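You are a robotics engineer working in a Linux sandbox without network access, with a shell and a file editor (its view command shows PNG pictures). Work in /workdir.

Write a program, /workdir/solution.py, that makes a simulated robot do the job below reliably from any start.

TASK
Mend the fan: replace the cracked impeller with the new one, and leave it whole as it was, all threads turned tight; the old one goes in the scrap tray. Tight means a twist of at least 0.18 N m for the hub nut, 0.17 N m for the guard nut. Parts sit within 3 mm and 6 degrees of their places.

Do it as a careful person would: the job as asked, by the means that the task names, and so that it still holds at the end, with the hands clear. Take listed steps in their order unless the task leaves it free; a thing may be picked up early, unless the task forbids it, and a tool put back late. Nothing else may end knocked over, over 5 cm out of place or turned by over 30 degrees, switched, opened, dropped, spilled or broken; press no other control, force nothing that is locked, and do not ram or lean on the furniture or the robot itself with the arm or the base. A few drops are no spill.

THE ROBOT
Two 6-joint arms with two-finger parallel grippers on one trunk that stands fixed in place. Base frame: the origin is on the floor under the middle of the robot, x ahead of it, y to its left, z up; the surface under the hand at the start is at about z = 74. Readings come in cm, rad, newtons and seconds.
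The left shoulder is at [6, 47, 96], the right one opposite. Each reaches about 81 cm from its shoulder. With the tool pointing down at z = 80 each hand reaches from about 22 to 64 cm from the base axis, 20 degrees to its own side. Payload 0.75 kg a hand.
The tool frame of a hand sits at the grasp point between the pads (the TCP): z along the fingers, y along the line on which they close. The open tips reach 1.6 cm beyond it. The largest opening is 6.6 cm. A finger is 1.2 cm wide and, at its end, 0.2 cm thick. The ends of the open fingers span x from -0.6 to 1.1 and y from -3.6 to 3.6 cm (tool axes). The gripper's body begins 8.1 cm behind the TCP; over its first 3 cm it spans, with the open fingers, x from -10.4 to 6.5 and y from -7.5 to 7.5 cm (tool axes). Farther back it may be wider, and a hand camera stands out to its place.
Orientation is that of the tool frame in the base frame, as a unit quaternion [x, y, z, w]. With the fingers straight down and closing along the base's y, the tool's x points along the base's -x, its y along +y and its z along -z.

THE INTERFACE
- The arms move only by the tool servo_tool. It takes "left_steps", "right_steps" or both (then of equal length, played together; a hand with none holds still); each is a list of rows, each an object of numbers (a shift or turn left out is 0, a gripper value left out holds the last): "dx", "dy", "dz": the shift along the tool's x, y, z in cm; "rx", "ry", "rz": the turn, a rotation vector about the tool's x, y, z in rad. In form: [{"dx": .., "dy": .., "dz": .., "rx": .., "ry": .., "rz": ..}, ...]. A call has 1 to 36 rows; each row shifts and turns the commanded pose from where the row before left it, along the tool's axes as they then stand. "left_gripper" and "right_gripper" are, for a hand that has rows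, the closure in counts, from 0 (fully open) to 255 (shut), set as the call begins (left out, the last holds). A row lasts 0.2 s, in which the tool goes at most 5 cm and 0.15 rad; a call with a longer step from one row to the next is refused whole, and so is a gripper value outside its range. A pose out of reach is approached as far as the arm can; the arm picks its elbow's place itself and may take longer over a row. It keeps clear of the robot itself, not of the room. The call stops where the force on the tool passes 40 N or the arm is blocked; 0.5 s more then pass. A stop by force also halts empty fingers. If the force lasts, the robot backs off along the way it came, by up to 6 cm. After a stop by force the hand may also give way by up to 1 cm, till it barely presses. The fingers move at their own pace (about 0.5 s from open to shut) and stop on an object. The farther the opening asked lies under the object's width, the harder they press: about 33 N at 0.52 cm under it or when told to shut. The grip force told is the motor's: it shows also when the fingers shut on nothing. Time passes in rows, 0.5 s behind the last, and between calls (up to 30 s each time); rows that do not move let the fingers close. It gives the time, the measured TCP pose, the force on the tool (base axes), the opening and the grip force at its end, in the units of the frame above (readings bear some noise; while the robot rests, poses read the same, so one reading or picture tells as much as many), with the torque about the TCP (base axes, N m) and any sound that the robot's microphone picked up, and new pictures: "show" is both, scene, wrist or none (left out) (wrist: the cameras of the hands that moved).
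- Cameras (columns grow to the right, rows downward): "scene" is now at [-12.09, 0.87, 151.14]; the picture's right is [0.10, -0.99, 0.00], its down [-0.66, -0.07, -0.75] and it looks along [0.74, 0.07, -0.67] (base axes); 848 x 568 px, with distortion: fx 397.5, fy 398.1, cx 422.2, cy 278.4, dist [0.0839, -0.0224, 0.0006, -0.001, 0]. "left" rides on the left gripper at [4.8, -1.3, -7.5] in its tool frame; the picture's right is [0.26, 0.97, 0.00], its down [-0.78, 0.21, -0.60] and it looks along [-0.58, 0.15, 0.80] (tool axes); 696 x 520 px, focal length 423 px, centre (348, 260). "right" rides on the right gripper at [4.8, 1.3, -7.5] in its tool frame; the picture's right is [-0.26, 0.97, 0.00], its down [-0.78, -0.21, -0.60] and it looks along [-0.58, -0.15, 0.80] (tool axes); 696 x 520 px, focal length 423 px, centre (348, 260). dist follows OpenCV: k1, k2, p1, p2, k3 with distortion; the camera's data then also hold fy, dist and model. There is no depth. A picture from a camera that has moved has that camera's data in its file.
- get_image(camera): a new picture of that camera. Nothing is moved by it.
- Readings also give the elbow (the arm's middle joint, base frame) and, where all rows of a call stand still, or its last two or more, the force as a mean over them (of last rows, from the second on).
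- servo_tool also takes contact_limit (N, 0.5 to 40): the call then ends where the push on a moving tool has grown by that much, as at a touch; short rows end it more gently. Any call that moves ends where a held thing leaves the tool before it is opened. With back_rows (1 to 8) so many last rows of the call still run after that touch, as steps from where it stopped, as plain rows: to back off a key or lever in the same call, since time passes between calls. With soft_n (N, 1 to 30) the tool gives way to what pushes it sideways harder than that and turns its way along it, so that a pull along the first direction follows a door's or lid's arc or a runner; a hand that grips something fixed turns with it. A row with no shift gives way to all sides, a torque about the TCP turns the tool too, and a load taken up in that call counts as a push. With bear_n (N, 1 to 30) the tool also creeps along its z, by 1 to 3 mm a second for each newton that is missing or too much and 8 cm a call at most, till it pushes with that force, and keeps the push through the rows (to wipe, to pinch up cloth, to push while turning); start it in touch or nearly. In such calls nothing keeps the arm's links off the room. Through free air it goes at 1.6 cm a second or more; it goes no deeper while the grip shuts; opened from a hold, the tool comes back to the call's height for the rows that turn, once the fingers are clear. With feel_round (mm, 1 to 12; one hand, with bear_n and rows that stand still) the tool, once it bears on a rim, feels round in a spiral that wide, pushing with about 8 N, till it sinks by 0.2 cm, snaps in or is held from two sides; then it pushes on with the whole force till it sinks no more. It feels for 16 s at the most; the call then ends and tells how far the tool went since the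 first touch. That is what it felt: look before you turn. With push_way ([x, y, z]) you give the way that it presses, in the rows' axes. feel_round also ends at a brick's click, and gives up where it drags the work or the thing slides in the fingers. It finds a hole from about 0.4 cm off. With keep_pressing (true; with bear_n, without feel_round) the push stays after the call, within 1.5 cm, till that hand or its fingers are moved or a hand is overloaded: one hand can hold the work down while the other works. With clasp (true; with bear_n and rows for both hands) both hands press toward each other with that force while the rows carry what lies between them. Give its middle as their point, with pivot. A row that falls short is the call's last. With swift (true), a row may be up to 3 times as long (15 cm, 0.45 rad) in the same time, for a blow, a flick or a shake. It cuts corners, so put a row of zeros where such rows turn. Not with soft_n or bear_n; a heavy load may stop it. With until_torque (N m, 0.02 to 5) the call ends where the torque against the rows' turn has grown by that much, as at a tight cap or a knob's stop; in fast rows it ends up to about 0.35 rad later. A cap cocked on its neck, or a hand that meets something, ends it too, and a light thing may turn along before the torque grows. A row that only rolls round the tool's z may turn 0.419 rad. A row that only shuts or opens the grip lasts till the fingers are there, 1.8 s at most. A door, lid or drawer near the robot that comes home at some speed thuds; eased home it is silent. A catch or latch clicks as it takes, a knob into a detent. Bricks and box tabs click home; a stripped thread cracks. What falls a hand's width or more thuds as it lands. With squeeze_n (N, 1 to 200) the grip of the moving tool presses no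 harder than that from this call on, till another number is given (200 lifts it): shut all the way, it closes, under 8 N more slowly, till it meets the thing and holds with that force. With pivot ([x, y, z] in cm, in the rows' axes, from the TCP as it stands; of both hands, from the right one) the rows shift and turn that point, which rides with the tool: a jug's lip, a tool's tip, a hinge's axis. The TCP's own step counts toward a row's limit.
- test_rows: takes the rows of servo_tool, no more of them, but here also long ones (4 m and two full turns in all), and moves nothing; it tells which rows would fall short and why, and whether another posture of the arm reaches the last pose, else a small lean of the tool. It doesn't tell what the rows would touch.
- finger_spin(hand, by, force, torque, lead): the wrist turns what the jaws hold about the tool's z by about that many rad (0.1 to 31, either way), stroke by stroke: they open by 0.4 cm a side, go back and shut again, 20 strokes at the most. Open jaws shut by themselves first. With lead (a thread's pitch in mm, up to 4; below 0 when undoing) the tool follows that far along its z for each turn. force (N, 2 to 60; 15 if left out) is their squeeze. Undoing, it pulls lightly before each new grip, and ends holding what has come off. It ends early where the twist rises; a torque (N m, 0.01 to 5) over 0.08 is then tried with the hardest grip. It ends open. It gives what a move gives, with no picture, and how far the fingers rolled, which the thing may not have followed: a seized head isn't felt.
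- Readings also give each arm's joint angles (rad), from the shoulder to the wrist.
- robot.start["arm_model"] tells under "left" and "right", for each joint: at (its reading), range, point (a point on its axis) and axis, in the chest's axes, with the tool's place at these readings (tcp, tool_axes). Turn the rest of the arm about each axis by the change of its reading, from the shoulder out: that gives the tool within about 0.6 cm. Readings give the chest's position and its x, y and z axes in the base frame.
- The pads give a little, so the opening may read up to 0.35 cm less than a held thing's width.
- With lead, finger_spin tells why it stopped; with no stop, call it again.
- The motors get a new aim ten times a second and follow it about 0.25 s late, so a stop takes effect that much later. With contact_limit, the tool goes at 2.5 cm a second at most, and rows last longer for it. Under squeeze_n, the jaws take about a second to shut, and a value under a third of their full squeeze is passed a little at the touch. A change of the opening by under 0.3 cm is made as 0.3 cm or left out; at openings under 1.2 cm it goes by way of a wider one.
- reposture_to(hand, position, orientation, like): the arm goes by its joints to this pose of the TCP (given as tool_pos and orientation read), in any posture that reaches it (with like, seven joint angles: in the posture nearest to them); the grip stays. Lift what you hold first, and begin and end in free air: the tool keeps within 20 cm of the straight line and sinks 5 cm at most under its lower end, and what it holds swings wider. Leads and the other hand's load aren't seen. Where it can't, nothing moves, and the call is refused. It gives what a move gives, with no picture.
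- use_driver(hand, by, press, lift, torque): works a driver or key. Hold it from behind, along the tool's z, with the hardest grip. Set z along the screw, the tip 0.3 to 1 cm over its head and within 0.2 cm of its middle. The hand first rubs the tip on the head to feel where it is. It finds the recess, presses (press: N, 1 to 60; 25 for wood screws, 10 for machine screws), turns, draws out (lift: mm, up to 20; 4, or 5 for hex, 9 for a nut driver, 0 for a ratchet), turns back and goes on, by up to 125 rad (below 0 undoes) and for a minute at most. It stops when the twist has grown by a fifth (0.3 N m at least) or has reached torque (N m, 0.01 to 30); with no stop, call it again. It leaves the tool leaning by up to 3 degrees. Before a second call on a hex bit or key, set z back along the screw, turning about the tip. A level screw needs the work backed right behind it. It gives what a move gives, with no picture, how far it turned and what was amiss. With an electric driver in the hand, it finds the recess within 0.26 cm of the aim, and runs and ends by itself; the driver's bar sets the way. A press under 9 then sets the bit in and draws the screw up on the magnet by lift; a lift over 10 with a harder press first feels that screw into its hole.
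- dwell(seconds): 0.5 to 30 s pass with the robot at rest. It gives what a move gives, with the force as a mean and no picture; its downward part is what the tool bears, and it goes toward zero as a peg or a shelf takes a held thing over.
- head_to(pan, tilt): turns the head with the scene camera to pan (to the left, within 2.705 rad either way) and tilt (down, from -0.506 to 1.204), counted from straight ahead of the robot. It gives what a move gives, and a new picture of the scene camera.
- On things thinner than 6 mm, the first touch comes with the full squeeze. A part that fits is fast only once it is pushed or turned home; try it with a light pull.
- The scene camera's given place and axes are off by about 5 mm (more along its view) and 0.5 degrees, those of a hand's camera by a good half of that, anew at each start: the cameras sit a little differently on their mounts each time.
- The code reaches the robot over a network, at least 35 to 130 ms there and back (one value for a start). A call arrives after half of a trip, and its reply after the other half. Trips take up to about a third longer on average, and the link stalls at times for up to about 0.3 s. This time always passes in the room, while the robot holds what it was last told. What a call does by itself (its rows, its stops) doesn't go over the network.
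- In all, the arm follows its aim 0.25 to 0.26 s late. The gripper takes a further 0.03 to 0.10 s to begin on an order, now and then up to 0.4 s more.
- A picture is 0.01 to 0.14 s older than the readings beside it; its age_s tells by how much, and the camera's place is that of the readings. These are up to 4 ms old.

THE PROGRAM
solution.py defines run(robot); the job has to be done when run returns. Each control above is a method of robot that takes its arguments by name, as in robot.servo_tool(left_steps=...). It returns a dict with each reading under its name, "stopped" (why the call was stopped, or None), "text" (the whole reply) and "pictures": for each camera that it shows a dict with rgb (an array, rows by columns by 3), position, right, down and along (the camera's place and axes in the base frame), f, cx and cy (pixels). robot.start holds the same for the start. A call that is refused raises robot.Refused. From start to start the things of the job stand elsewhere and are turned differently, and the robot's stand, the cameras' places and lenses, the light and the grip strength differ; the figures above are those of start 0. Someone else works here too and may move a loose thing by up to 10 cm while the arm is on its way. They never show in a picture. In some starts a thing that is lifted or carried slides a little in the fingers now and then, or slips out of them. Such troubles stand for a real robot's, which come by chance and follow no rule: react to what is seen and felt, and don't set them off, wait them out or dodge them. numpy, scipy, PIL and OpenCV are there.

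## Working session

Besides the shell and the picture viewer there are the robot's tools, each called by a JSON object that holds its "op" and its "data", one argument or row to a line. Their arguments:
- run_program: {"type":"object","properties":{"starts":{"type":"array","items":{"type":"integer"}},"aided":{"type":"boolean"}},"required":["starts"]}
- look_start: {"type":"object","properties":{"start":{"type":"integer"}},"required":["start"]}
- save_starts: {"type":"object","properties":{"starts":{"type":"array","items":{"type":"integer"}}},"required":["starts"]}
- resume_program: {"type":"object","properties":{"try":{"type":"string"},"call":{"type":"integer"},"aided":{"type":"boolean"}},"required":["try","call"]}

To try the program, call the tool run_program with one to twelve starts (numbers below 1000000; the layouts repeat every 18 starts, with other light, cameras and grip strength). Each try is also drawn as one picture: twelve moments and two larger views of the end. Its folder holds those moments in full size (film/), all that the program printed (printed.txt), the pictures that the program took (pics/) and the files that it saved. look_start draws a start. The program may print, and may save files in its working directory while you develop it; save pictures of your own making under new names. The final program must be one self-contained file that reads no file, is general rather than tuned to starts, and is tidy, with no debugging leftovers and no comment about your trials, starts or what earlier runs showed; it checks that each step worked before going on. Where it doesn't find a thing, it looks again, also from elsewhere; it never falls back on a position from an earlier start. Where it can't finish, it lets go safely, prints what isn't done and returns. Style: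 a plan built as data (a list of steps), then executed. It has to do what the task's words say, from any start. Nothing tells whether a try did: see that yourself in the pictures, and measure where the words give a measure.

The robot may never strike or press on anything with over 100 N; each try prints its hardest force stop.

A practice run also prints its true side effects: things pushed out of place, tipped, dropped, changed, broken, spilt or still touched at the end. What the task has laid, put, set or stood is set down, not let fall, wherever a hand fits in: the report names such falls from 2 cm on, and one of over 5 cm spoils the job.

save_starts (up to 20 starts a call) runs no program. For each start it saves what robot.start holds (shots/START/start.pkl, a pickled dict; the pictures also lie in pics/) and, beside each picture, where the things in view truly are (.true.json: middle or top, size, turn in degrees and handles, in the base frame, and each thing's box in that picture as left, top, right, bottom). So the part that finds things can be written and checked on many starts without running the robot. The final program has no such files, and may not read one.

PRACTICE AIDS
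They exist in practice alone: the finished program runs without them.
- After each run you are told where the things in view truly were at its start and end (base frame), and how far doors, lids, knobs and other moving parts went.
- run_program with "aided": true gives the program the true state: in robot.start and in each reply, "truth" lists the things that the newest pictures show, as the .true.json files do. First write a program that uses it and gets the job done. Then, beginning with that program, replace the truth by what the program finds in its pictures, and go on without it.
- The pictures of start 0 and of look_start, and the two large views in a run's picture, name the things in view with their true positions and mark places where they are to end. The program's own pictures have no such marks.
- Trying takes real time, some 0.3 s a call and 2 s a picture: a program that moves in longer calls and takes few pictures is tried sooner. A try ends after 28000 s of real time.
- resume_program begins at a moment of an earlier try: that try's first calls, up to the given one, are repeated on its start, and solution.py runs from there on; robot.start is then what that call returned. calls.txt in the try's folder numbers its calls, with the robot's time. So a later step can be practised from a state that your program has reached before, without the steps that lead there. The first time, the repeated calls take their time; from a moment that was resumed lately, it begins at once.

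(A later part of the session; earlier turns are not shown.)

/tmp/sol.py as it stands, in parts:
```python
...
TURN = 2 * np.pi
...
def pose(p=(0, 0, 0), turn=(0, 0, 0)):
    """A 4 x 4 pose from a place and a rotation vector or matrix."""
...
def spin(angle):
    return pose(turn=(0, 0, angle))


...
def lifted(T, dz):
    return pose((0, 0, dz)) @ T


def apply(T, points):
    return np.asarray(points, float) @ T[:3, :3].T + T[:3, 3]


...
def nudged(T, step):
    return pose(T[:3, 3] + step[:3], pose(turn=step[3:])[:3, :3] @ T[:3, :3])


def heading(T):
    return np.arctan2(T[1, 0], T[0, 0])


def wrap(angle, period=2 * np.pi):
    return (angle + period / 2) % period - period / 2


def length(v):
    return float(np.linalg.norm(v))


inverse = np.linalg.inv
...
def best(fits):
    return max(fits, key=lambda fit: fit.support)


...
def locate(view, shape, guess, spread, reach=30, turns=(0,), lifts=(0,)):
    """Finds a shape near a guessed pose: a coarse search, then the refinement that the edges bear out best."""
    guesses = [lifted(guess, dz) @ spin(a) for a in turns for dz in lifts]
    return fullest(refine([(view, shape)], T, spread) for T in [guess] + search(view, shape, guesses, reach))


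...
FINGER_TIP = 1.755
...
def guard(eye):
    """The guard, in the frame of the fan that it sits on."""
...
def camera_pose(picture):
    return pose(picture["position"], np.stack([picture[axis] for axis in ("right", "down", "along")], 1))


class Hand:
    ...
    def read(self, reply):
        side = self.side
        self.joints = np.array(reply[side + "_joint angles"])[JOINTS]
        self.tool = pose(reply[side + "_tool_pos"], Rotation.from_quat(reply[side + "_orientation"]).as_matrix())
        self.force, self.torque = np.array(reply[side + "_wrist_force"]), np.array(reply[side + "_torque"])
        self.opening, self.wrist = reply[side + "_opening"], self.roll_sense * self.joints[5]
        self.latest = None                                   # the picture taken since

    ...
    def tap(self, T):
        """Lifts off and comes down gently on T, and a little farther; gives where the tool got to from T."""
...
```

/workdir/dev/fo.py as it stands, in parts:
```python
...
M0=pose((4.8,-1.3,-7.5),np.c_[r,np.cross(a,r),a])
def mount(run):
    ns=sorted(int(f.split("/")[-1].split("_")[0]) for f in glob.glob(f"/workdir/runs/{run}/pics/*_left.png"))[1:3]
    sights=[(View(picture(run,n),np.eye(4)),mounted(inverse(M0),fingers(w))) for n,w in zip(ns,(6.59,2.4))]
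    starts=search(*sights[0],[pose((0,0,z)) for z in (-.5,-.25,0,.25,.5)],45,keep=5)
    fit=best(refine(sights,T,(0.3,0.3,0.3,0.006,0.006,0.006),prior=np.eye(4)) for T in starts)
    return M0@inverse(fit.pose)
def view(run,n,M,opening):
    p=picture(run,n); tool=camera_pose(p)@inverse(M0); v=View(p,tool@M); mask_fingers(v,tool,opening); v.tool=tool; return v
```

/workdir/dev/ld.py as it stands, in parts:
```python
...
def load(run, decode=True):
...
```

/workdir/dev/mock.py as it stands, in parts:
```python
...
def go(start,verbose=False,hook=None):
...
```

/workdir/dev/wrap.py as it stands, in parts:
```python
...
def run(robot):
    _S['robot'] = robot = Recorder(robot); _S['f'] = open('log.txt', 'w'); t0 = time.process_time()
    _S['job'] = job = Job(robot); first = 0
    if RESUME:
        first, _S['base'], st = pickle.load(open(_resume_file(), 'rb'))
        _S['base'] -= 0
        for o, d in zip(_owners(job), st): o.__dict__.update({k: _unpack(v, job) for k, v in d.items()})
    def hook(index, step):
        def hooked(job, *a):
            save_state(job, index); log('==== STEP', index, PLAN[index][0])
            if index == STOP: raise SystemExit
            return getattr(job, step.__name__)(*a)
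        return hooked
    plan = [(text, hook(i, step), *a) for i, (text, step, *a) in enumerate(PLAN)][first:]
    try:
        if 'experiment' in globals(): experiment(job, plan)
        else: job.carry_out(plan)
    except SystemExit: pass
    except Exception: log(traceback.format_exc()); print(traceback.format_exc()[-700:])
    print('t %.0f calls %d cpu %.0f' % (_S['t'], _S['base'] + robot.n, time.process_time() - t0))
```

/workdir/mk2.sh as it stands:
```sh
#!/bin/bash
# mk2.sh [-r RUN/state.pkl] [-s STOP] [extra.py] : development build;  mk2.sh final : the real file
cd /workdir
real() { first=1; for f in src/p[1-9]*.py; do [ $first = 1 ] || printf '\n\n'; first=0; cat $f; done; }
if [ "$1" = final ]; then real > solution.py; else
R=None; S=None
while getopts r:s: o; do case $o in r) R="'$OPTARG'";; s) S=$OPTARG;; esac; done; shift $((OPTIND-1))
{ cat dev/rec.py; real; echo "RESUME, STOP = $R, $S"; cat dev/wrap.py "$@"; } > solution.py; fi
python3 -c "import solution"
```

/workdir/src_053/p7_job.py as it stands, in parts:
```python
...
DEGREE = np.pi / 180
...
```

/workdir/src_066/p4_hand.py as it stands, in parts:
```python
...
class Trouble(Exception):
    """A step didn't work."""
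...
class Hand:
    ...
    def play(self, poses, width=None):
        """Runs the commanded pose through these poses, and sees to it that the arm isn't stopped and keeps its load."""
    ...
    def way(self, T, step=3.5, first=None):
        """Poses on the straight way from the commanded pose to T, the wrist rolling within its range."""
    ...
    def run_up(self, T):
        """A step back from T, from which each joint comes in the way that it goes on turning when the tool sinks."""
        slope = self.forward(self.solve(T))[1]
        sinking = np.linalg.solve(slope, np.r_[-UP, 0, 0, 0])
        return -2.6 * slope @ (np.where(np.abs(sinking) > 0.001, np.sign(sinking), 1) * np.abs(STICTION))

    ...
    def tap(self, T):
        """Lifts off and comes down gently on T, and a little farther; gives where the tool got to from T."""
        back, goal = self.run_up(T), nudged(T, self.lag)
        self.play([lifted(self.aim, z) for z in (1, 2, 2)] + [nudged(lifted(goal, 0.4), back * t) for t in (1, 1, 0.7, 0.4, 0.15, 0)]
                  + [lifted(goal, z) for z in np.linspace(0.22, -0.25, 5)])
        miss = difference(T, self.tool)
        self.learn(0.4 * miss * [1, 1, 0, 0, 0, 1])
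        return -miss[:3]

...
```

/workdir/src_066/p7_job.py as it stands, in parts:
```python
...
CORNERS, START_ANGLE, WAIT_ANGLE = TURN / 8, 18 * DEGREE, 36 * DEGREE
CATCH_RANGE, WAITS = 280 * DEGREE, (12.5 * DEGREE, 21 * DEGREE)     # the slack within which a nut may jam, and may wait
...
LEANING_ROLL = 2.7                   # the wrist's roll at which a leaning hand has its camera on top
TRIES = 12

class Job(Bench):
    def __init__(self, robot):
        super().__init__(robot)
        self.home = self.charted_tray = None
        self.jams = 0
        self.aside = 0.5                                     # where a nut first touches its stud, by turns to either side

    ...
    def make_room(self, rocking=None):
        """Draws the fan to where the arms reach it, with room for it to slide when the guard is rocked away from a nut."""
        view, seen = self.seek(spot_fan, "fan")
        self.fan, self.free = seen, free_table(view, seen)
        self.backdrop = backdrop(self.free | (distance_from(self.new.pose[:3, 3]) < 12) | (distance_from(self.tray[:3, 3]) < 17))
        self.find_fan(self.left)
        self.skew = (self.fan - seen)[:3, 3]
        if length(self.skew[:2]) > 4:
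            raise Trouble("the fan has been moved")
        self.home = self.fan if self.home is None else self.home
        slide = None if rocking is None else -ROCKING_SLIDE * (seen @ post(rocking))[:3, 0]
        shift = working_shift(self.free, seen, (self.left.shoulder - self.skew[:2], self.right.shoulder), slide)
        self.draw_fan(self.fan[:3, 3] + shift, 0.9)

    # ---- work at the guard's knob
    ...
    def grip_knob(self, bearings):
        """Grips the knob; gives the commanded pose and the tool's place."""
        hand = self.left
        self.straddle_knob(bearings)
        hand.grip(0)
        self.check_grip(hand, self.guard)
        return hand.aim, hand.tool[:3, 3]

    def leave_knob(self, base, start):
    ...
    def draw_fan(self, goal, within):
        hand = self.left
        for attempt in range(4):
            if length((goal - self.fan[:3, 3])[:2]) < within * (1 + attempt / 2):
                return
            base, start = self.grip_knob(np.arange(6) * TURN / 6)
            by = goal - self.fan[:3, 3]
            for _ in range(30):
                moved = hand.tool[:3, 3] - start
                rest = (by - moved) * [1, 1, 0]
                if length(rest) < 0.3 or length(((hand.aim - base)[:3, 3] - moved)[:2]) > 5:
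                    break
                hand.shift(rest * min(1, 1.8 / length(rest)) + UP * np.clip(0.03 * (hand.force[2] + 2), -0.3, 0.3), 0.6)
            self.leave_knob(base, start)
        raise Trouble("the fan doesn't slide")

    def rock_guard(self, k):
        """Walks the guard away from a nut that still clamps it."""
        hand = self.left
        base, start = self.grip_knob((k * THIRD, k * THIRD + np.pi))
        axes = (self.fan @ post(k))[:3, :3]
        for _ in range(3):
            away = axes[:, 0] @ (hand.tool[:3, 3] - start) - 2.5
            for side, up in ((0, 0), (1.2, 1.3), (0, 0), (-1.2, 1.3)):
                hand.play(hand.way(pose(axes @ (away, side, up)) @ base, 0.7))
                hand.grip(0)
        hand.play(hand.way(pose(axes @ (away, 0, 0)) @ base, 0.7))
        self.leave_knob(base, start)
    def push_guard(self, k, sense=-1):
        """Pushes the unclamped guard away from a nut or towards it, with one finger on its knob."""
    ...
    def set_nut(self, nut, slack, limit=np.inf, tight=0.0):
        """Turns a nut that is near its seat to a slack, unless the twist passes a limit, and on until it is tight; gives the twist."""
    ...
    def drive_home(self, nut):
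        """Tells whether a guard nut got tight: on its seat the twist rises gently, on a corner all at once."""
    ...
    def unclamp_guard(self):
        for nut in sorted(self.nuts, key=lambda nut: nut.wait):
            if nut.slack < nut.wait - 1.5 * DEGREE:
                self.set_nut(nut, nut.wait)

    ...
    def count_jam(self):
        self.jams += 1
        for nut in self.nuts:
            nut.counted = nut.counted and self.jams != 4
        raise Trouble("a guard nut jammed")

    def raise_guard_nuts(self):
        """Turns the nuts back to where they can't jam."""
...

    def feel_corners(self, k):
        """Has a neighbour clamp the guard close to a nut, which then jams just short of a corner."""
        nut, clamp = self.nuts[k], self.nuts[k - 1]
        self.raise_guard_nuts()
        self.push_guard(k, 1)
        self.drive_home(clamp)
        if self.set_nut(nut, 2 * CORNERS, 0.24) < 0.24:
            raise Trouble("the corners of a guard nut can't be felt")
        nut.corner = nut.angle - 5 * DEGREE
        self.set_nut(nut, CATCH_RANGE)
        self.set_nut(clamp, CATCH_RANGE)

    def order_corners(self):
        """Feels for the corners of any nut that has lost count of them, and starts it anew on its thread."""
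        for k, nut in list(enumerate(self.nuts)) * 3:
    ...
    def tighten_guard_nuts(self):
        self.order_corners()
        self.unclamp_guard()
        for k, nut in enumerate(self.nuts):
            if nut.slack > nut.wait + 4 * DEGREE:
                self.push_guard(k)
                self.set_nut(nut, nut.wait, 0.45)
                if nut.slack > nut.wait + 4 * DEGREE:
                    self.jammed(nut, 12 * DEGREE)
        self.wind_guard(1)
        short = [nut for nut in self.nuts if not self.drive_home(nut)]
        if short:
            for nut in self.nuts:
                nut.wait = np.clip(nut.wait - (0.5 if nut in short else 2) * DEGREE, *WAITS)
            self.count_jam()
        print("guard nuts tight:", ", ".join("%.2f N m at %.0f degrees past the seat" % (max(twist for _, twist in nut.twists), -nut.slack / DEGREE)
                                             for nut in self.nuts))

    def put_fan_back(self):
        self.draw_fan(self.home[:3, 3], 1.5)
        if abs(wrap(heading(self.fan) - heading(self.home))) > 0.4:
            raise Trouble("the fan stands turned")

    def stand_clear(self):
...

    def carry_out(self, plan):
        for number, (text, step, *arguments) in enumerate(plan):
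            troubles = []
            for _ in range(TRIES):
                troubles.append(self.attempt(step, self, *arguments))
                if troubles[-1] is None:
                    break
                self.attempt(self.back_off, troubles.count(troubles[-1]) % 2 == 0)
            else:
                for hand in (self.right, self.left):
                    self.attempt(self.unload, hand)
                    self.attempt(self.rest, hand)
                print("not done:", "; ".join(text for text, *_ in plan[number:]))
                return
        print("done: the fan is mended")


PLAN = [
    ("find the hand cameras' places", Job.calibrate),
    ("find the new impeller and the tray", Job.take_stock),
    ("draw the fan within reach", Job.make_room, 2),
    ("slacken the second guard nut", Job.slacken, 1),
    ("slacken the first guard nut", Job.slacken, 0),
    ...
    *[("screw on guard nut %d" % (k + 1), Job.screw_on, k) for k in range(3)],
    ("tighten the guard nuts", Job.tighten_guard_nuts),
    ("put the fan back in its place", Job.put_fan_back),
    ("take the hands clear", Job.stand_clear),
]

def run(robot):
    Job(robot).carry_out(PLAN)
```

```bash
cd /workdir && cat > /tmp/tj.py <<'E'
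exec(open('/workdir/dev/fo.py').read())
for run in sys.argv[1:]:
    M=mount(run); print(run); out=[]
    for f in sorted(glob.glob(f'/workdir/runs/{run}/pics/*_left.json'),key=lambda f:int(f.split('/')[-1].split('_')[0])):
        n=int(f.split('/')[-1].split('_')[0]); tool=camera_pose(json.load(open(f)))@inverse(M0)
        if n>750 and tool[2,3]<81.5 and tool[2,2]<-.98:
            v=view(run,n,M,3.2); fits=[]
            for tips in (0.75,1.25,1.75) if tool[2,3]<79 else (3.0,3.5,4.0):
                T=pose(apply(tool,np.array([0,0,FINGER_TIP+tips])))
                fits.append(locate(v,guard_nut,T,(0.4,0.4,0.3,0.02,0.02,0.001),18))
            if best(fits).support>0.35: print('  %d z%.1f'%(n,tool[2,3]),' | '.join('%.2f s%.2f n%d'%(tool[2,3]-FINGER_TIP-f.pose[2,3],f.support,f.count) for f in fits))
E
time python3 /tmp/tj.py 066_start101 066_start108 066_start112 066_start107 2>&1 | head -70
```

```text
066_start101
  888 z78.4 1.01 s0.39 n31 | 2.91 s1.00 n33 | 2.92 s1.00 n33
  890 z78.4 1.16 s0.33 n36 | 1.61 s0.39 n36 | 2.95 s1.00 n36
  893 z76.7 1.26 s0.96 n36 | 1.27 s0.96 n36 | 1.27 s0.99 n36
  898 z78.9 1.29 s0.94 n34 | 1.30 s0.94 n34 | 1.30 s0.97 n35
  961 z78.2 1.30 s0.43 n35 | 2.77 s0.97 n36 | 2.77 s0.97 n36
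  964 z76.6 1.22 s0.94 n36 | 1.23 s0.94 n36 | 1.23 s0.94 n36
  967 z76.7 1.31 s0.94 n33 | 1.32 s0.94 n33 | 1.32 s0.93 n33
  970 z76.6 1.13 s0.97 n34 | 1.14 s0.97 n34 | 1.14 s0.97 n34
  975 z78.7 1.17 s0.91 n34 | 1.18 s0.91 n34 | 1.18 s0.91 n34
  1038 z78.2 1.06 s0.34 n32 | 1.52 s0.41 n34 | 2.80 s1.00 n34
  1040 z78.6 1.30 s0.36 n36 | 3.08 s1.00 n36 | 3.09 s1.00 n36
  1043 z76.6 1.18 s0.92 n36 | 1.18 s0.94 n36 | 1.19 s0.94 n36
  1046 z76.7 1.32 s0.91 n33 | 1.32 s0.91 n33 | 1.32 s0.91 n33
  1051 z78.9 1.36 s0.84 n36 | 1.37 s0.84 n36 | 1.37 s0.84 n36
066_start108
  844 z78.6 1.36 s0.41 n34 | 3.09 s1.00 n36 | 3.10 s1.00 n36
  846 z78.5 1.25 s0.33 n36 | 1.63 s0.41 n36 | 2.97 s1.00 n36
  850 z76.7 1.30 s0.95 n36 | 1.30 s0.95 n36 | 1.31 s0.95 n36
  855 z79.1 1.37 s0.94 n36 | 1.38 s0.93 n35 | 3.91 s0.15 n36
  913 z78.6 1.38 s0.37 n34 | 3.10 s1.00 n36 | 3.12 s1.00 n36
  915 z76.7 1.31 s0.99 n36 | 1.31 s0.99 n36 | 1.32 s0.99 n36
  920 z78.3 1.32 s0.94 n36 | 1.33 s0.94 n36 | 1.34 s0.94 n36
  979 z78.6 1.41 s0.35 n36 | 3.14 s1.00 n36 | 3.15 s1.00 n36
  982 z76.7 1.25 s0.89 n36 | 1.26 s0.91 n36 | 1.27 s0.91 n36
  985 z76.6 1.16 s0.94 n36 | 1.17 s0.94 n36 | 1.18 s0.97 n36
  987 z76.6 1.20 s0.97 n36 | 1.21 s0.94 n36 | 1.22 s0.94 n36
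  992 z78.8 1.25 s0.88 n36 | 1.25 s0.91 n36 | 1.26 s0.91 n36
066_start112
  916 z78.3 1.36 s0.42 n30 | 2.94 s1.00 n36 | 2.95 s1.00 n36
  919 z78.4 1.41 s0.35 n36 | 3.00 s1.00 n36 | 3.01 s1.00 n36
  922 z76.5 1.23 s0.86 n35 | 1.23 s0.86 n35 | 1.24 s0.86 n35
  927 z78.4 1.28 s0.88 n33 | 1.29 s0.89 n33 | 1.30 s0.89 n33
  1030 z78.5 1.31 s0.35 n30 | 3.19 s0.97 n36 | 3.20 s1.00 n36
  1034 z78.2 1.15 s0.31 n36 | 2.83 s0.94 n36 | 2.83 s0.94 n36
  1037 z76.6 1.25 s0.94 n34 | 1.25 s0.94 n35 | 1.26 s0.94 n36
  1040 z76.5 1.22 s0.89 n33 | 1.23 s0.89 n33 | 1.24 s0.90 n33
  1042 z76.6 1.26 s0.94 n35 | 1.27 s0.94 n36 | 1.27 s0.94 n36
  1047 z78.6 1.33 s0.88 n33 | 1.34 s0.88 n33 | 1.34 s0.88 n33
  1127 z77.5 1.89 s0.50 n30 | 1.78 s0.45 n29 | 1.83 s0.48 n29
  1196 z78.3 1.34 s0.45 n31 | 2.99 s1.00 n36 | 3.01 s1.00 n36
  1199 z78.3 1.24 s0.32 n36 | 2.91 s1.00 n36 | 2.92 s1.00 n36
  1202 z76.6 1.31 s0.87 n32 | 1.32 s0.87 n32 | 1.32 s0.87 n32
  1205 z76.4 1.09 s0.94 n36 | 1.09 s0.97 n36 | 1.10 s0.97 n36
  1210 z78.7 1.18 s0.88 n34 | 1.19 s0.91 n34 | 1.20 s0.91 n34
  1287 z78.0 0.91 s0.20 n32 | 1.31 s0.29 n33 | 3.00 s0.60 n36
  1294 z77.7 1.88 s0.45 n31 | 1.96 s0.45 n31 | 2.02 s0.47 n30
  1347 z77.9 2.20 s0.45 n31 | 2.25 s0.52 n31 | 2.35 s0.50 n30
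  1350 z78.5 0.85 s0.35 n31 | 2.87 s0.53 n36 | 3.20 s0.47 n36
  1352 z78.7 0.88 s0.32 n34 | 3.13 s0.53 n36 | 3.05 s0.47 n36
  1355 z77.4 2.43 s0.58 n36 | 2.43 s0.53 n36 | 2.45 s0.58 n36
  1358 z77.1 2.06 s0.64 n36 | 2.07 s0.61 n36 | 2.12 s0.64 n36
  1361 z77.0 1.99 s0.63 n35 | 2.00 s0.66 n35 | 2.05 s0.67 n36
  1364 z77.3 1.88 s0.47 n36 | 2.35 s0.58 n36 | 2.42 s0.61 n36
  1516 z78.5 1.29 s0.40 n31 | 3.12 s1.00 n36 | 3.12 s0.97 n36
  1519 z78.3 1.37 s0.36 n36 | 2.92 s0.97 n36 | 2.94 s0.94 n36
  1522 z76.6 1.35 s0.93 n32 | 1.36 s0.93 n32 | 1.37 s0.93 n32
  1525 z76.4 1.13 s0.94 n32 | 1.13 s0.94 n32 | 1.14 s0.94 n32
  1527 z76.5 1.14 s0.94 n34 | 1.15 s0.94 n34 | 1.16 s0.94 n34
  1532 z78.4 1.18 s0.94 n34 | 1.19 s0.94 n34 | 1.19 s0.91 n34
066_start107
  904 z78.0 2.70 s0.94 n36 | 2.71 s0.94 n36 | 2.73 s0.94 n36
  907 z78.3 1.29 s0.37 n36 | 1.49 s0.37 n36 | 2.94 s1.00 n36
  910 z76.5 1.26 s0.97 n34 | 1.27 s0.97 n34 | 1.28 s1.00 n34
  915 z78.3 1.29 s0.94 n34 | 1.30 s0.94 n34 | 1.30 s0.94 n34
  987 z78.5 3.20 s1.00 n36 | 3.21 s1.00 n36 | 3.23 s1.00 n36
  990 z78.3 1.22 s0.38 n35 | 2.99 s0.97 n36 | 3.00 s0.97 n36
  993 z76.5 1.30 s0.99 n33 | 1.31 s0.99 n33 | 1.31 s0.99 n33
  996 z76.4 1.18 s1.00 n36 | 1.19 s1.00 n36 | 1.20 s1.00 n36
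  1001 z78.4 1.24 s0.94 n35 | 1.24 s0.94 n36 | 1.25 s0.92 n36
real	0m19.231s
user	0m17.370s
sys	0m0.653s
```

```bash
cd /workdir && cat runs/066_start101/pics/1300_left.json 2>/dev/null || cat $(ls runs/066_start101/pics/*_left.json | sed -n 100p); cat > /tmp/tk.py <<'E'
exec(open('/workdir/dev/fo.py').read())
for run in sys.argv[1:]:
    print(run); vis=[]
    for f in sorted(glob.glob(f'/workdir/runs/{run}/pics/*_left.json'),key=lambda f:int(f.split('/')[-1].split('_')[0])):
        n=int(f.split('/')[-1].split('_')[0]); tool=camera_pose(json.load(open(f)))@inverse(M0); p=tool[:3,3]
        if n<1000: continue
        high=p[2]>98
        if vis and length((vis[-1][-1][1]-p)[:2])<4 and high==(vis[-1][-1][1][2]>98): vis[-1].append((n,p,heading(tool)))
        else: vis.append([(n,p,heading(tool))])
    knob=None; s=''
    for V in vis:
        p=V[-1][1]; zmin=min(v[1][2] for v in V)
        if zmin>98: s+='\n  @%d (%.0f,%.0f) '%(V[0][0],p[0],p[1]); knob=p
        elif zmin<82: s+='table '
        elif zmin>89.6 and len(V)<8: s+='K%d '%len(V); knob=p
        elif knob is not None: s+='n%.0f(%d) '%(np.degrees(np.arctan2(*(p-knob)[1::-1]))//10*10,len(V))
    print(s)
E
python3 /tmp/tk.py 066_start{101,103,104,108,107,109,102,110,111} | cut -c1-260
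```

```text
{"position": [23.43, 17.54, 95.27], "right": [0.9965, 0.0714, -0.0426], "down": [0.0826, -0.795, 0.601], "along": [0.009, -0.6025, -0.7981], "f": 423.2, "cx": 348.0, "cy": 260.0, "age_s": 0.055}066_start101
table K2 n-60(6) K2 n60(5) K2 n170(5) K3 n-70(8) n60(7) n170(8) 
  @1399 (32,13) n-60(5) n170(6) n50(7) K3 n-70(9) n50(8) n170(6) 
  @1560 (31,13) n-60(8) n50(5) n170(4) K3 n-70(8) n50(10) n170(7) 
  @1722 (30,14) n-60(6) n50(4) n160(4) K3 n-70(9) n50(8) n160(7) K2 K1 
066_start103
table table K2 n-40(8) K2 n80(5) K2 n-160(6) K3 n-50(13) n80(12) n-170(8) 
  @1510 (33,13) n-50(7) n-160(6) n80(4) K3 n-50(7) n70(7) n-170(7) K2 K1 
066_start104
table table K2 n-120(9) n0(12) n-120(7) n0(29) K2 n120(9) n-120(12) n120(8) n-130(26) K2 n0(5) K2 n120(5) K2 n-130(6) K3 n0(8) n120(10) n-120(7) 
  @2042 (34,8) n0(5) n-120(6) n120(4) K3 n0(9) n120(7) n-120(8) K2 K1 
066_start108
K2 n-30(6) K2 n90(5) K2 n-150(12) K3 
  @1278 (34,14) K2 n-150(11) K3 
  @1349 (33,14) K2 n-150(4) K3 n-30(6) n90(8) n-150(10) K2 K1 
066_start107
table table table 
  @1194 (37,14) table n-160(32) K2 n-30(5) K2 n90(7) K2 n-160(5) K3 n-40(9) n90(8) n-160(5) 
  @1664 (35,15) n80(8) n-40(8) n-160(5) K3 n-40(7) n80(7) n-160(7) 
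  @1819 (34,15) n-40(6) n80(8) n-160(4) K3 n-40(9) n80(7) n-170(9) 
  @1975 (33,16) n-40(7) n80(7) n-170(4) K3 n-50(9) n80(7) n-170(6) 
  @2128 (32,16) n-40(6) n70(7) n-170(4) K5 n-170(4) K2 n70(4) K2 n-50(4) K2 n-170(10) n-40(11) n-160(4) n-40(29) K2 n-50(9) n70(12) n-50(7) n70(26) K2 n80(10) n-160(11) n70(9) n-170(30) K2 n-50(4) K2 n80(6) K2 n-170(5) K3 n-50(8) n70(7) n-170(9) K2 K1 
066_start109
table K2 n10(6) K2 n130(5) K2 n-110(14) K3 
  @1307 (33,9) n10(4) K2 n-110(10) K3 
  @1390 (33,10) K2 n-120(10) K3 
  @1461 (33,10) K2 n-120(13) K3 
  @1536 (32,11) K5 n-120(21) n0(7) n120(4) K3 
  @1675 (32,12) K2 n-120(18) n0(5) n120(4) K3 
  @1787 (31,13) K2 n-120(4) K2 n120(5) K2 n0(4) K2 n-120(7) n0(10) n-120(9) n0(27) K2 n0(7) n120(9) n0(9) n120(29) K2 n120(9) n-120(9) n120(6) n-120(26) K2 n0(5) K2 n120(5) K2 n-120(5) K3 n0(6) n120(7) n-120(8) 
  @3069 (31,13) n-120(7) n0(4) n120(6) K2 
  @3148 (31,13) K2 
  @3163 (29,16) K3 n0(7) n120(7) n-120(9) K2 K1 
066_start102
table table K2 n-20(5) K2 n90(6) K2 n-150(5) K3 n-30(8) n90(6) n-150(7) 
  @1433 (31,13) n-20(7) n90(5) n-150(5) K5 n-150(19) n-20(5) n90(5) K3 
  @1630 (31,14) K5 n-140(5) K2 n100(5) K2 n-20(4) K2 n100(8) n-140(10) n100(8) n-140(29) K2 n-20(5) K2 n100(4) K2 n-150(5) K3 n-20(7) n100(9) n-140(9) 
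  @2392 (28,16) n-20(7) n100(4) n-140(5) K5 n-140(19) n-20(5) n100(5) K3 
  @2592 (28,18) K5 n-140(4) K2 n100(4) K2 n-20(5) K2 n-140(6) n-20(12) n-140(7) n-10(28) K2 n-20(8) n100(9) n-20(7) n100(25) K2 n100(8) n-130(16) n100(4) n-130(6) 
  @3564 (26,18) K2 n100(8) n-140(13) n100(5) n-140(28) K2 n-10(5) K2 n100(4) K2 n-140(5) K2 
  @4079 (27,18) n0(5) K3 n-10(8) n100(6) n-140(6) 
  @4179 (25,22) n-10(4) n100(5) n-140(4) K3 n-10(7) n110(9) n-130(10) 
  @4330 (25,23) n-10(6) n100(6) n-130(4) K3 n-10(6) n110(6) n-130(16) 
  @4493 (25,24) n-10(6) n110(5) n-130(5) K3 n0(7) n110(10) n-130(10) 
  @4651 (25,25) n0(7) n110(6) n-120(5) K3 n0(7) n120(7) n-130(7) 
  @4801 (25,26) n0(6) n110(7) n-120(5) K3 n10(7) n120(6) n-120(7) 
  @4954 (25,27) 
066_start110
table K2 n-20(8) K2 n100(7) K2 n-150(6) K3 n-20(6) n100(7) n-150(7) 
  @1404 (33,10) n-30(7) n100(5) K5 n-140(6) K2 n100(5) K2 n-20(4) K2 n-140(8) n-20(6) 
  @1828 (33,11) n-140(7) K2 n-140(5) K2 n-20(5) K2 n-140(7) n-20(5) 
  @2109 (33,11) n-140(7) K2 n-140(4) K2 n-20(6) K2 n-140(6) n-20(6) 
  @2388 (33,11) n-140(7) K2 n-140(5) K2 n-20(5) K2 n-140(6) n-20(5) 
  @2668 (33,12) n-140(9) K2 n-140(4) K2 n-20(5) K2 n-140(7) n-20(5) 
  @2954 (33,12) n-140(5) K2 n-140(4) K2 n-20(5) K2 n-140(8) n-20(5) 
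  @3234 (33,12) n-140(7) K2 n-140(6) K2 n-20(5) K2 n-140(8) n-20(5) 
  @3522 (33,12) n-140(8) K2 n-140(5) K2 n-20(5) K2 n-140(6) n-20(5) 
  @3813 (33,12) n-140(7) K2 n-140(4) K2 n-20(5) K2 n-140(9) n-20(5) 
  @4100 (32,12) n-140(8) K2 n-140(5) K2 n-20(4) K2 n-140(8) n-20(6) 
  @4388 (33,12) n-140(9) K2 n-140(5) K2 n-20(6) K2 n-140(7) n-20(5) 
  @4682 (33,12) 
066_start111
table K2 n0(7) K2 n110(5) K2 n-130(5) K3 n0(8) n120(7) n-120(5) K2 K1 
```

```bash
cd /workdir && python3 - <<'E'
def edit(p,pairs):
    s=open(p).read()
    for a,b in pairs:
        assert s.count(a)==1,a
        s=s.replace(a,b)
    open(p,'w').write(s)
edit('src/p4_hand.py',[("""        back, goal = self.run_up(T), nudged(T, self.lag)
        self.play([lifted(self.aim, z) for z in (1, 2, 2)] + [nudged(lifted(goal, 0.4), back * t) for t in (1, 1, 0.7, 0.4, 0.15, 0)]
                  + [lifted(goal, z) for z in np.linspace(0.22, -0.25, 5)])
""","""        back, goal = self.run_up(T), nudged(T, self.lag)
        up = [lifted(self.aim, z) for z in (1, 2, 2)]
        down = [nudged(lifted(goal, 0.4), back * t) for t in (1, 0.7, 0.4, 0.15, 0)] + [lifted(goal, z) for z in np.linspace(0.22, -0.25, 5)]
        self.play(up + self.way(down[0], first=up[-1]) + down)
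""")])
edit('src/p7_job.py',[
("TRIES = 12","TRIES = 14"),
("self.home = self.charted_tray = None","self.home = self.workplace = self.charted_tray = None"),
("""        self.draw_fan(self.fan[:3, 3] + shift, 0.9)
""","""        self.workplace = self.fan[:3, 3] + shift
        self.draw_fan(self.workplace, 0.9)
"""),
("""        raise Trouble("the fan doesn't slide")
""","""        raise Trouble("the fan doesn't slide")

    def square_fan(self):
        \"\"\"Turns the fan by its knob, if it no longer faces as it did at first.\"\"\"
        for _ in range(5):
            turn = wrap(heading(self.home) - heading(self.fan))
            if abs(turn) < 0.33:
                return
            base, start = self.grip_knob(np.arange(6) * TURN / 6)
            self.fan = self.fan @ spin(0.2 * np.sign(turn))
            self.leave_knob(base @ spin(-0.25 * np.sign(turn)), start)
        raise Trouble("the fan stands turned")
"""),
('''    def feel_corners(self, k):
        """Has a neighbour clamp the guard close to a nut, which then jams just short of a corner."""
        nut, clamp = self.nuts[k], self.nuts[k - 1]
        self.raise_guard_nuts()
        self.push_guard(k, 1)
        self.drive_home(clamp)
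        if self.set_nut(nut, 2 * CORNERS, 0.24) < 0.24:
            raise Trouble("the corners of a guard nut can't be felt")
        nut.corner = nut.angle - 5 * DEGREE
        self.set_nut(nut, CATCH_RANGE)
        self.set_nut(clamp, CATCH_RANGE)
''','''    def feel_corners(self, k):
        """Has a neighbour clamp the guard close to a nut, which then jams just short of a corner; if it doesn't, the old count stands."""
        nut = self.nuts[k]
        for clamp in (self.nuts[k - 1], self.nuts[k - 2]):
            self.raise_guard_nuts()
            self.push_guard(k, 1)
            self.drive_home(clamp)
            twist, stall = self.set_nut(nut, CORNERS, 0.24), nut.angle
            self.set_nut(nut, CATCH_RANGE)
            self.set_nut(clamp, CATCH_RANGE)
            if twist >= 0.24:
                nut.corner = stall - 5 * DEGREE
                return
'''),
("nut.counted and self.jams != 4","nut.counted and self.jams % 4 > 0"),
("""        self.order_corners()
        self.unclamp_guard()
""","""        self.order_corners()
        self.draw_fan(self.workplace, 4)
        self.unclamp_guard()
"""),
("""        self.draw_fan(self.home[:3, 3], 1.5)
        if abs(wrap(heading(self.fan) - heading(self.home))) > 0.4:
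            raise Trouble("the fan stands turned")
""","""        if self.home is None:
            return
        if self.left.load or not self.guard.fitted:
            raise Trouble("the fan can't be taken by its knob")
        for _ in range(2):
            self.draw_fan(self.home[:3, 3], 1.5)
            self.square_fan()
"""),
("""    def carry_out(self, plan):
""","""    def carry_out(self, plan):
        \"\"\"Gives the steps that are left undone.\"\"\"
"""),
("""                print("not done:", "; ".join(text for text, *_ in plan[number:]))
                return
        print("done: the fan is mended")
""","""                return plan[number:]
        return []
"""),
("for number, (text, step, *arguments) in enumerate(plan):","for number, (_, step, *arguments) in enumerate(plan):"),
("""Job.tighten_guard_nuts),
""","""Job.tighten_guard_nuts),
]
TIDYING = [
"""),
("""    Job(robot).carry_out(PLAN)""","""    job = Job(robot)
    undone = job.carry_out(PLAN) + job.carry_out(TIDYING)
    print("not done: " + "; ".join(text for text, *_ in undone) if undone else "done: the fan is mended")"""),
])
E
cat dev/wrap.py
```

```text
# ---- development only: logging, checkpoints, resuming
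import pickle, os, sys, time, traceback, functools
np.set_printoptions(precision=2, suppress=True, linewidth=250)
_S = dict(robot=None, job=None, depth=0, t=0.0, base=0, f=None)
def log(*a):
    _S['f'].write('%7.1f #%d %s%s\n' % (_S['t'], _S['base'] + _S['robot'].n, '  ' * _S['depth'], ' '.join(str(x) for x in a))); _S['f'].flush()
def _short(x):
    if isinstance(x, Part): return x.name + (str(_S['job'].nuts.index(x)) if x in _S['job'].nuts else '')
    if isinstance(x, Hand): return x.side[0].upper()
    if isinstance(x, Job): return ''
    if isinstance(x, np.ndarray): return '%s@%.0f' % (x[:3, 3], np.degrees(heading(x))) if x.shape == (4, 4) else str(x) if x.size < 8 else 'arr'
    if isinstance(x, (float, np.floating)): return '%.2f' % x
    if isinstance(x, (tuple, list)): return '(' + ','.join(_short(y) for y in x[:6]) + ')'
    if isinstance(x, (View, np.bool_, bool)) or callable(x): return str(x) if not isinstance(x, View) and not callable(x) else '.'
    return str(x)
def traced(cls, name, after=None, enter=True):
    fn = getattr(cls, name, None)
    if fn is None: return
    @functools.wraps(fn)
    def wrapped(*a, **k):
        head = name + ' ' + ' '.join(_short(x) for x in a) + ' ' + ' '.join('%s=%s' % (n, _short(x)) for n, x in k.items())
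        if enter: log(head)
        _S['depth'] += 1
        try: r = fn(*a, **k)
        except Exception as e:
            if not getattr(e, 'logged', 0): log('!!', name, repr(e), '' if isinstance(e, Trouble) else traceback.format_exc()[-900:])
            e.logged = 1; raise
        finally: _S['depth'] -= 1
        if after: log('=' if enter else head + ' =', after(r, *a))
        return r
    setattr(cls, name, wrapped)
def _truth(name, T):
    tr = _S['robot'].truth or []
    c = [t for t in tr if t['name'].endswith(name) and 'centre' in t]
    return min(c, key=lambda t: length(np.array(t['centre'][:2]) - T[:2, 3])) if c and T is not None else None
def _partinfo(part):
    job = _S['job']; t = _truth(part.name, part.pose); fr = _truth('fan frame', job.fan); s = _short(part.pose)
    if 'nut' in part.name:
        s += ' ang %.0f slack %.0f' % (np.degrees(part.angle), np.degrees(part.slack))
        if t and fr and part.fitted:
            s += ' angerr %.0f' % wrap(np.degrees(part.angle + heading(part.seat)) - (t['yaw'] - fr['yaw']), 360)
        elif t: s += ' headerr %.0f' % wrap(np.degrees(heading(part.pose)) - t['yaw'] - 90, 360)
    return s + (' true %s y%s t%s' % (t['centre'], t['yaw'], t['tilt']) if t else '')
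def _faninfo():
    job = _S['job']; fr = _truth('fan frame', job.fan)
    return _short(job.fan) + ' tilt %.1f' % np.degrees(np.arccos(min(1, job.fan[2, 2]))) + (' true %s y%s t%s' % (fr['centre'][:2], fr['yaw'] + 90, fr['tilt']) if fr else '')
def _hs(h): return 'p %s F %s w %.2f' % (h.tool[:3, 3], h.force, h.opening)
_read = Hand.read
def _read2(self, reply):
    _read(self, reply); _S['t'] = reply['time_s']; extra = reply.get('text', '').split('head pan')[-1].split('\n', 1)[1:]
    if _S['job'] and (reply.get('stopped') or extra): log('REPLY', reply.get('stopped'), extra, _hs(self))
Hand.read = _read2
_look = Hand.look
def _look2(self):
    v = _look(self); f = sys._getframe(1); names = []
    while f and len(names) < 3:
        if f.f_code.co_name not in ('wrapped', 'look_past_load'): names.append(f.f_code.co_name)
        f = f.f_back
    self.robot.note('pic', '/'.join(names[::-1]), v.camera, self.tool, self.opening); return v
Hand.look = _look2
_found = found
def found(fit, what, *a, **k):
    _S['fit'] = 'sup %.2f n%d' % (fit.support, fit.count)
    try: return _found(fit, what, *a, **k)
    except Trouble: log('!! fit', what, _S['fit'], _short(fit.pose)); raise
for _n in dir(Job):
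    if _n.startswith('_') or _n in ('carry_out', 'attempt', 'fan_shape', 'grasp', 'grip_height', 'check_grip', 'views', 'travel', 'rest', 'loose', 'relief', 'usual_grip', 'coming_hold', 'look_round', 'place_in_tray', 'grips', 'impeller_on_shaft') or not callable(getattr(Job, _n)): continue
    if _n == 'sight_fan': traced(Job, _n, lambda r, j, *a: _S['fit'] + ' ' + _faninfo(), False)
    elif _n == 'sight': traced(Job, _n, lambda r, j, h, p, *a: _S['fit'] + ' ' + _partinfo(p) + ' off %s' % (inverse(h.tool) @ p.pose)[:3, 3], False)
    elif _n == 'sight_load': traced(Job, _n, lambda r, j, h: _S['fit'] + ' held %s tilt %.1f w %.2f' % (_short(h.held), np.degrees(np.arccos(min(1, (h.tool @ h.held)[2, 2]))), h.opening), False)
    elif _n == 'stroke': traced(Job, _n, lambda r, j, nut, *a: 'tw %.2f ang %.0f slack %.0f F %s' % (r, np.degrees(nut.angle), np.degrees(nut.slack), j.left.force), False)
    elif _n in ('creep', 'lift', 'set_nut', 'seek', 'spot_any_fan', 'drive_home'): traced(Job, _n, lambda r, *a: _short(r))
    elif _n in ('parking_spot', 'handy_turn', 'suspects'): traced(Job, _n, lambda r, *a: _short(r), False)
    elif _n == 'inspect': traced(Job, _n, lambda r, j, h, p, T: 'None' if r is None else _short(r) + ' axis %s' % r[:3, 2])
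    elif _n in ('hunt', 'choose_grip'): traced(Job, _n, lambda r, j, h, p: _partinfo(p) + ' axis %s hold %s' % (p.pose[:3, 2], None if p.hold is None else (p.hold[:3, 2], (p.pose @ p.hold)[:3, 2])))
    elif _n == 'find_tray': traced(Job, _n, lambda r, j: _short(j.tray) + str(_truth('tray', j.tray) and _truth('tray', j.tray)['centre']))
    else: traced(Job, _n)
traced(Hand, 'tap', lambda r, h, *a: '%s %s' % (r, _hs(h)), False)
for _n in ('lower', 'pull'): traced(Hand, _n, lambda r, h, *a: '%s %s' % (r, _hs(h)), False)
for _n in ('poise', 'settle'): traced(Hand, _n, lambda r, h, T, *a: 'miss %s lag %s' % (difference(T, h.tool)[:3], h.lag[:3]), False)
traced(Hand, 'travel', lambda r, h, *a: _hs(h), False)
_PLAIN = (np.ndarray, float, int, bool, type(None), np.floating, np.bool_, str)
def _pack(x, job):
    if isinstance(x, Part): return ('__part', job.parts.index(x))
    if isinstance(x, dict): return ('__dict', [(_pack(k, job), _pack(v, job)) for k, v in x.items()])
    if isinstance(x, (list, set)): return ('__' + type(x).__name__, [_pack(v, job) for v in x])
    return x
def _unpack(x, job):
    if isinstance(x, tuple) and x and isinstance(x[0], str):
        if x[0] == '__part': return job.parts[x[1]]
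        if x[0] == '__dict': return {_unpack(k, job): _unpack(v, job) for k, v in x[1]}
        if x[0] == '__list': return [_unpack(v, job) for v in x[1]]
        if x[0] == '__set': return {_unpack(v, job) for v in x[1]}
    return x
def _owners(job): return [job, job.left, job.right] + job.parts
def save_state(job, index):
    skip = {'latest', 'robot', 'left', 'right', 'nuts', 'parts', 'guard', 'hub_nut', 'old', 'new', 'kind', 'name', 'seat', 'is_nut'} | set(Kind._fields)
    st = [{k: _pack(v, job) for k, v in o.__dict__.items() if k not in skip} for o in _owners(job)]
    n = _S['base'] + job.robot.n
    pickle.dump((index, n, st), open('state_%02d_%d.pkl' % (index, n), 'wb'))
import re, glob
NUMBER = int((re.search(r'start(\d+)', os.getcwd()) or [0, 0])[1])
def _resume_file():
    """RESUME is RUN/state.pkl, or 'RUNNUMBER:STEP' (the first checkpoint of that step in that run of this start)"""
    if ':' not in RESUME: return '/workdir/runs/' + RESUME
    number, step = RESUME.split(':')
    return min(glob.glob('/workdir/runs/%s_start%d/state_%02d_*.pkl' % (number, NUMBER, int(step))), key=lambda f: int(f.split('_')[-1][:-4]))
def run(robot):
    _S['robot'] = robot = Recorder(robot); _S['f'] = open('log.txt', 'w'); t0 = time.process_time()
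    _S['job'] = job = Job(robot); first = 0
    if RESUME:
        first, _S['base'], st = pickle.load(open(_resume_file(), 'rb'))
        _S['base'] -= 0
        for o, d in zip(_owners(job), st): o.__dict__.update({k: _unpack(v, job) for k, v in d.items()})
    def hook(index, step):
        def hooked(job, *a):
            save_state(job, index); log('==== STEP', index, PLAN[index][0])
            if index == STOP: raise SystemExit
            return getattr(job, step.__name__)(*a)
        return hooked
    plan = [(text, hook(i, step), *a) for i, (text, step, *a) in enumerate(PLAN)][first:]
    try:
        if 'experiment' in globals(): experiment(job, plan)
        else: job.carry_out(plan)
    except SystemExit: pass
    except Exception: log(traceback.format_exc()); print(traceback.format_exc()[-700:])
    print('t %.0f calls %d cpu %.0f' % (_S['t'], _S['base'] + robot.n, time.process_time() - t0))
```

```bash
cd /workdir && python3 - <<'E'
p='src/p7_job.py'; s=open(p).read()
a="""        for _ in range(2):
            self.draw_fan(self.home[:3, 3], 1.5)
            self.square_fan()
"""
assert a in s
open(p,'w').write(s.replace(a,"""        self.draw_fan(self.home[:3, 3], 1.5)
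        self.square_fan()
"""))
E
cat > dev/xf.py <<'E'
def experiment(job, plan):
    job.carry_out(plan[:3])
    job.home = job.home @ spin(0.6)
    print(job.carry_out(TIDYING), np.degrees(wrap(heading(job.home) - heading(job.fan))))
E
./mk2.sh -s 99 dev/xf.py; cat > /tmp/tm.py <<'E'
import sys; sys.path.insert(0,'/workdir/dev')
import mock, numpy as np
G,job=mock.go(3)
job.nuts[0].counted=False; job.fan=G['pose']((5,0,0))@job.fan@G['spin'](-0.5)
print(job.carry_out(G['PLAN'][-1:]), job.carry_out(G['TIDYING']), G['heading'](job.fan)-G['heading'](job.home), (job.fan-job.home)[:2,3])
h=job.left; h.tap(G['lifted'](h.tool,-3)@G['spin'](0.4)); print('tap ok')
E
time timeout 300 python3 /tmp/tm.py | tail
```

```text
trouble: a place is out of the left arm's reach
trouble: a place is out of the left arm's reach
trouble: a place is out of the left arm's reach
trouble: a place is out of the left arm's reach
trouble: a place is out of the left arm's reach
trouble: a place is out of the left arm's reach
trouble: a place is out of the left arm's reach
trouble: a place is out of the left arm's reach
[('tighten the guard nuts', <function Job.tighten_guard_nuts at 0x7fcee643efc0>)] [] -0.3000000014561129 [0. 0.]
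tap ok
real	2m0.267s
user	1m46.743s
sys	0m13.822s
```

{"op": "run_program", "data": {
  "starts": [101],
  "aided": true
}}

```text
start 101: the program ran to its end; ended at 1699 s after 1012 calls; force stops 0; side effects: none; picture: runs/067_start101/film.png
truly, at the start (base frame, cm): fan frame middle [38.8, 5.1, 79.7], turned -152.0 degrees; new impeller middle [34.7, 42.7, 76.0], turned -58.0 degrees; fan guard middle [39.3, 4.1, 86.3], turned -152.0 degrees; hub nut middle [38.8, 5.1, 85.0], turned -152.0 degrees; guard nut middle [43.5, -3.7, 85.7], turned -152.0 degrees; guard nut middle [44.0, 13.5, 85.7], turned -152.0 degrees; guard nut middle [28.9, 5.3, 85.7], turned -152.0 degrees; cracked impeller middle [38.8, 5.0, 81.8], turned -152.0 degrees; fan scrap top [39.6, -25.7, 74.4], turned -117.0 degrees; scrap tray middle [39.6, -25.7, 75.7], turned -117.0 degrees; leaflet middle [72.0, -5.3, 87.3], turned -96.0 degrees
truly, at the end (base frame, cm): fan frame middle [38.4, 5.6, 79.7], turned -154.0 degrees; new impeller middle [34.7, 42.7, 76.0], turned -58.0 degrees; fan guard middle [38.8, 4.7, 86.3], turned -154.0 degrees; hub nut middle [38.4, 5.6, 85.0], turned -154.0 degrees; guard nut middle [42.7, -3.3, 85.7], turned -148.0 degrees; guard nut middle [43.9, 13.8, 85.7], turned -154.0 degrees; guard nut middle [28.5, 6.3, 85.7], turned -154.0 degrees; cracked impeller middle [38.4, 5.6, 81.8], turned -154.0 degrees; fan scrap top [39.6, -25.7, 74.4], turned -117.0 degrees; scrap tray middle [39.6, -25.7, 75.7], turned -117.0 degrees
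trouble: the fan stands turned
trouble: the fan stands turned
trouble: the fan stands turned
trouble: the fan stands turned
trouble: the fan stands turned
trouble: the fan stands turned
trouble: the fan stands turned
trouble: the fan stands turned
trouble: the fan stands turned
trouble: the fan stands turned
trouble: the fan stands turned
trouble: the fan stands turned
trouble: the fan stands turned
trouble: the fan stands turned
[('put the fan back in its place', <function Job.put_fan_back at 0x7f988129c900>), ('take the hands clear', <function Job.stand_clear at 0x7f988129c9a0>)] 36.8095609449221
t 1699 calls 1012 cpu 341
```

```bash
cd /workdir; grep -n "square_fan" -A22 runs/067_start101/log.txt | sed -n 1,24p | cut -c1-210; grep -n '!!' /tmp/mock3.log | head -3 | cut -c1-200; n=$(grep -n '!!' /tmp/mock3.log | head -1 | cut -d: -f1); sed -n "$((n-14)),${n}p" /tmp/mock3.log | cut -c1-180; grep -n "feel_corners\|order_corners\|draw_fan\|count_jam" /tmp/mock3.log | head -14 | cut -c1-150
```

```text
36:   84.8 #56 square_fan  
37-   84.8 #56   grip_knob  [0.   1.05 2.09 3.14 4.19 5.24] 
38-   84.8 #56     straddle_knob  [0.   1.05 2.09 3.14 4.19 5.24] 
39-   87.8 #57       travel L [38.93  5.67 91.71]@112 93.68 5.20  = p [38.92  5.47 91.37] F [ 2.4 -4.3  0.3] w 5.20
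40-   87.8 #58       sight_fan  L 45 turns=(-0.05,0,0.05) = sup 0.70 n305 [38.2   5.27 74.16]@-68 tilt 2.7 true [38.9, 5.6] y-66.0 t0
41-   95.5 #60       settle L [38.88  5.64 90.9 ]@112 0.20  = miss [ 0.04 -0.08  0.02] lag [-0.03 -0.01  0.47]
42-   95.5 #61       sight_fan  L  = sup 0.68 n305 [38.18  5.23 74.18]@-68 tilt 2.7 true [38.9, 5.6] y-66.0 t0
43-  101.7 #63       settle L [38.8   5.6  89.32]@112 0.12 3  = miss [ 0.02 -0.05 -0.  ] lag [-0.06 -0.13  0.03]
44-  103.2 #64   leave_knob  [38.72  5.52 89.35]@126 [38.88  5.67 89.31] 
45-  106.8 #69     sight_fan  L 45 turns=(-0.10,-0.05,0,0.05,0.10) = sup 0.67 n332 [38.17  5.26 74.16]@-68 tilt 2.9 true [38.9, 5.6] y-66.0 t0
46-  106.8 #69   grip_knob  [0.   1.05 2.09 3.14 4.19 5.24] 
47-  106.8 #69     straddle_knob  [0.   1.05 2.09 3.14 4.19 5.24] 
48-  110.2 #70       travel L [38.92  5.71 91.69]@112 93.66 5.20  = p [39.03  5.35 91.48] F [ 0.7 -2.6  0.2] w 5.17
49-  110.2 #71       sight_fan  L 45 turns=(-0.05,0,0.05) = sup 0.71 n297 [38.18  5.27 74.17]@-68 tilt 2.7 true [38.9, 5.6] y-66.0 t0
50-  118.0 #73       settle L [38.88  5.65 90.91]@112 0.20  = miss [ 0.09 -0.02  0.29] lag [-0.05  0.02  0.56]
51-  118.0 #74       sight_fan  L  = sup 0.70 n304 [38.2   5.25 74.17]@-68 tilt 2.8 true [38.9, 5.6] y-66.0 t0
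52-  127.2 #77       settle L [38.82  5.63 89.31]@112 0.12 3  = miss [ 0.08  0.07 -0.21] lag [0.06 0.11 0.  ]
53-  128.7 #78   leave_knob  [38.8   5.67 89.52]@126 [38.9   5.61 89.53] 
54-  132.3 #83     sight_fan  L 45 turns=(-0.10,-0.05,0,0.05,0.10) = sup 0.65 n332 [38.16  5.2  74.17]@-68 tilt 2.9 true [38.9, 5.6] y-66.0 t0
55-  132.3 #83   grip_knob  [0.   1.05 2.09 3.14 4.19 5.24] 
56-  132.3 #83     straddle_knob  [0.   1.05 2.09 3.14 4.19 5.24] 
57-  135.7 #84       travel L [38.9   5.67 91.7 ]@112 93.67 5.20  = p [38.96  5.5  91.61] F [ 1.9 -2.8  1. ] w 5.15
58-  135.7 #85       sight_fan  L 45 turns=(-0.05,0,0.05) = sup 0.72 n310 [38.16  5.3  74.17]@-68 tilt 2.6 true [38.9, 5.6] y-66.0 t0
--
1185: 1312.6 #977                 !! settle OutOfReach("a place is out of the left arm's reach") 
1200: 1324.6 #983                 !! settle OutOfReach("a place is out of the left arm's reach") 
1215: 1336.6 #989                 !! settle OutOfReach("a place is out of the left arm's reach") 
 1305.6 #968             stroke  guard nut2 0.06 False  = tw -0.00 ang -159 slack 0 F [0 0 0]
 1306.4 #969             stroke  guard nut2 0.06 False  = tw -0.00 ang -155 slack 4 F [0 0 0]
 1307.2 #970             stroke  guard nut2 0.06 False  = tw -0.00 ang -152 slack 7 F [0 0 0]
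 1308.0 #971             stroke  guard nut2 0.06 False  = tw -0.00 ang -148 slack 11 F [0 0 0]
 1308.8 #972             stroke  guard nut2 0.06 False  = tw -0.00 ang -145 slack 14 F [0 0 0]
 1308.8 #972           = 0.06
 1308.8 #972           release  guard nut2 
 1309.6 #974             sight  L guard nut2  = sup 0.90 n200 [30.54  3.74 84.6 ]@66 ang -145 slack 14 off [-0.06 -0.03  3.26]
 1310.4 #975         = 0.06
 1310.4 #975         set_nut  guard nut0 0.26 
 1310.4 #975           straddle  guard nut0 2.88 
 1312.6 #976             travel L [47.69  3.98 90.35]@-31 93.50 3.20  = p [45.6   6.13 90.35] F [0 0 0] w 3.21
 1312.6 #977             sight_fan  L 45 turns=(-0.05,0,0.05) = sup 0.90 n200 [39.05  8.81 74.  ]@-29 tilt 0.0
 1312.6 #977             centre  L guard nut0 2.70 0.20 2.88 
 1312.6 #977                 !! settle OutOfReach("a place is out of the left arm's reach") 
16:    9.4 #6   draw_fan  [37.23 11.35 74.  ] 0.90 
210:  227.4 #204   draw_fan  [34.05  8.81 74.  ] 0.90 
856: 1000.8 #690   order_corners  
857: 1000.8 #690   draw_fan  [34.05  8.81 74.  ] 4 
1130: 1269.0 #938 order_corners  
1131: 1269.0 #938   feel_corners  0 
1191: 1319.6 #981 order_corners  
1192: 1319.6 #981   feel_corners  0 
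1206: 1331.6 #987 order_corners  
1207: 1331.6 #987   feel_corners  0 
1221: 1343.6 #993 order_corners  
1222: 1343.6 #993   feel_corners  0 
1236: 1355.6 #999 order_corners  
1237: 1355.6 #999   feel_corners  0 
```

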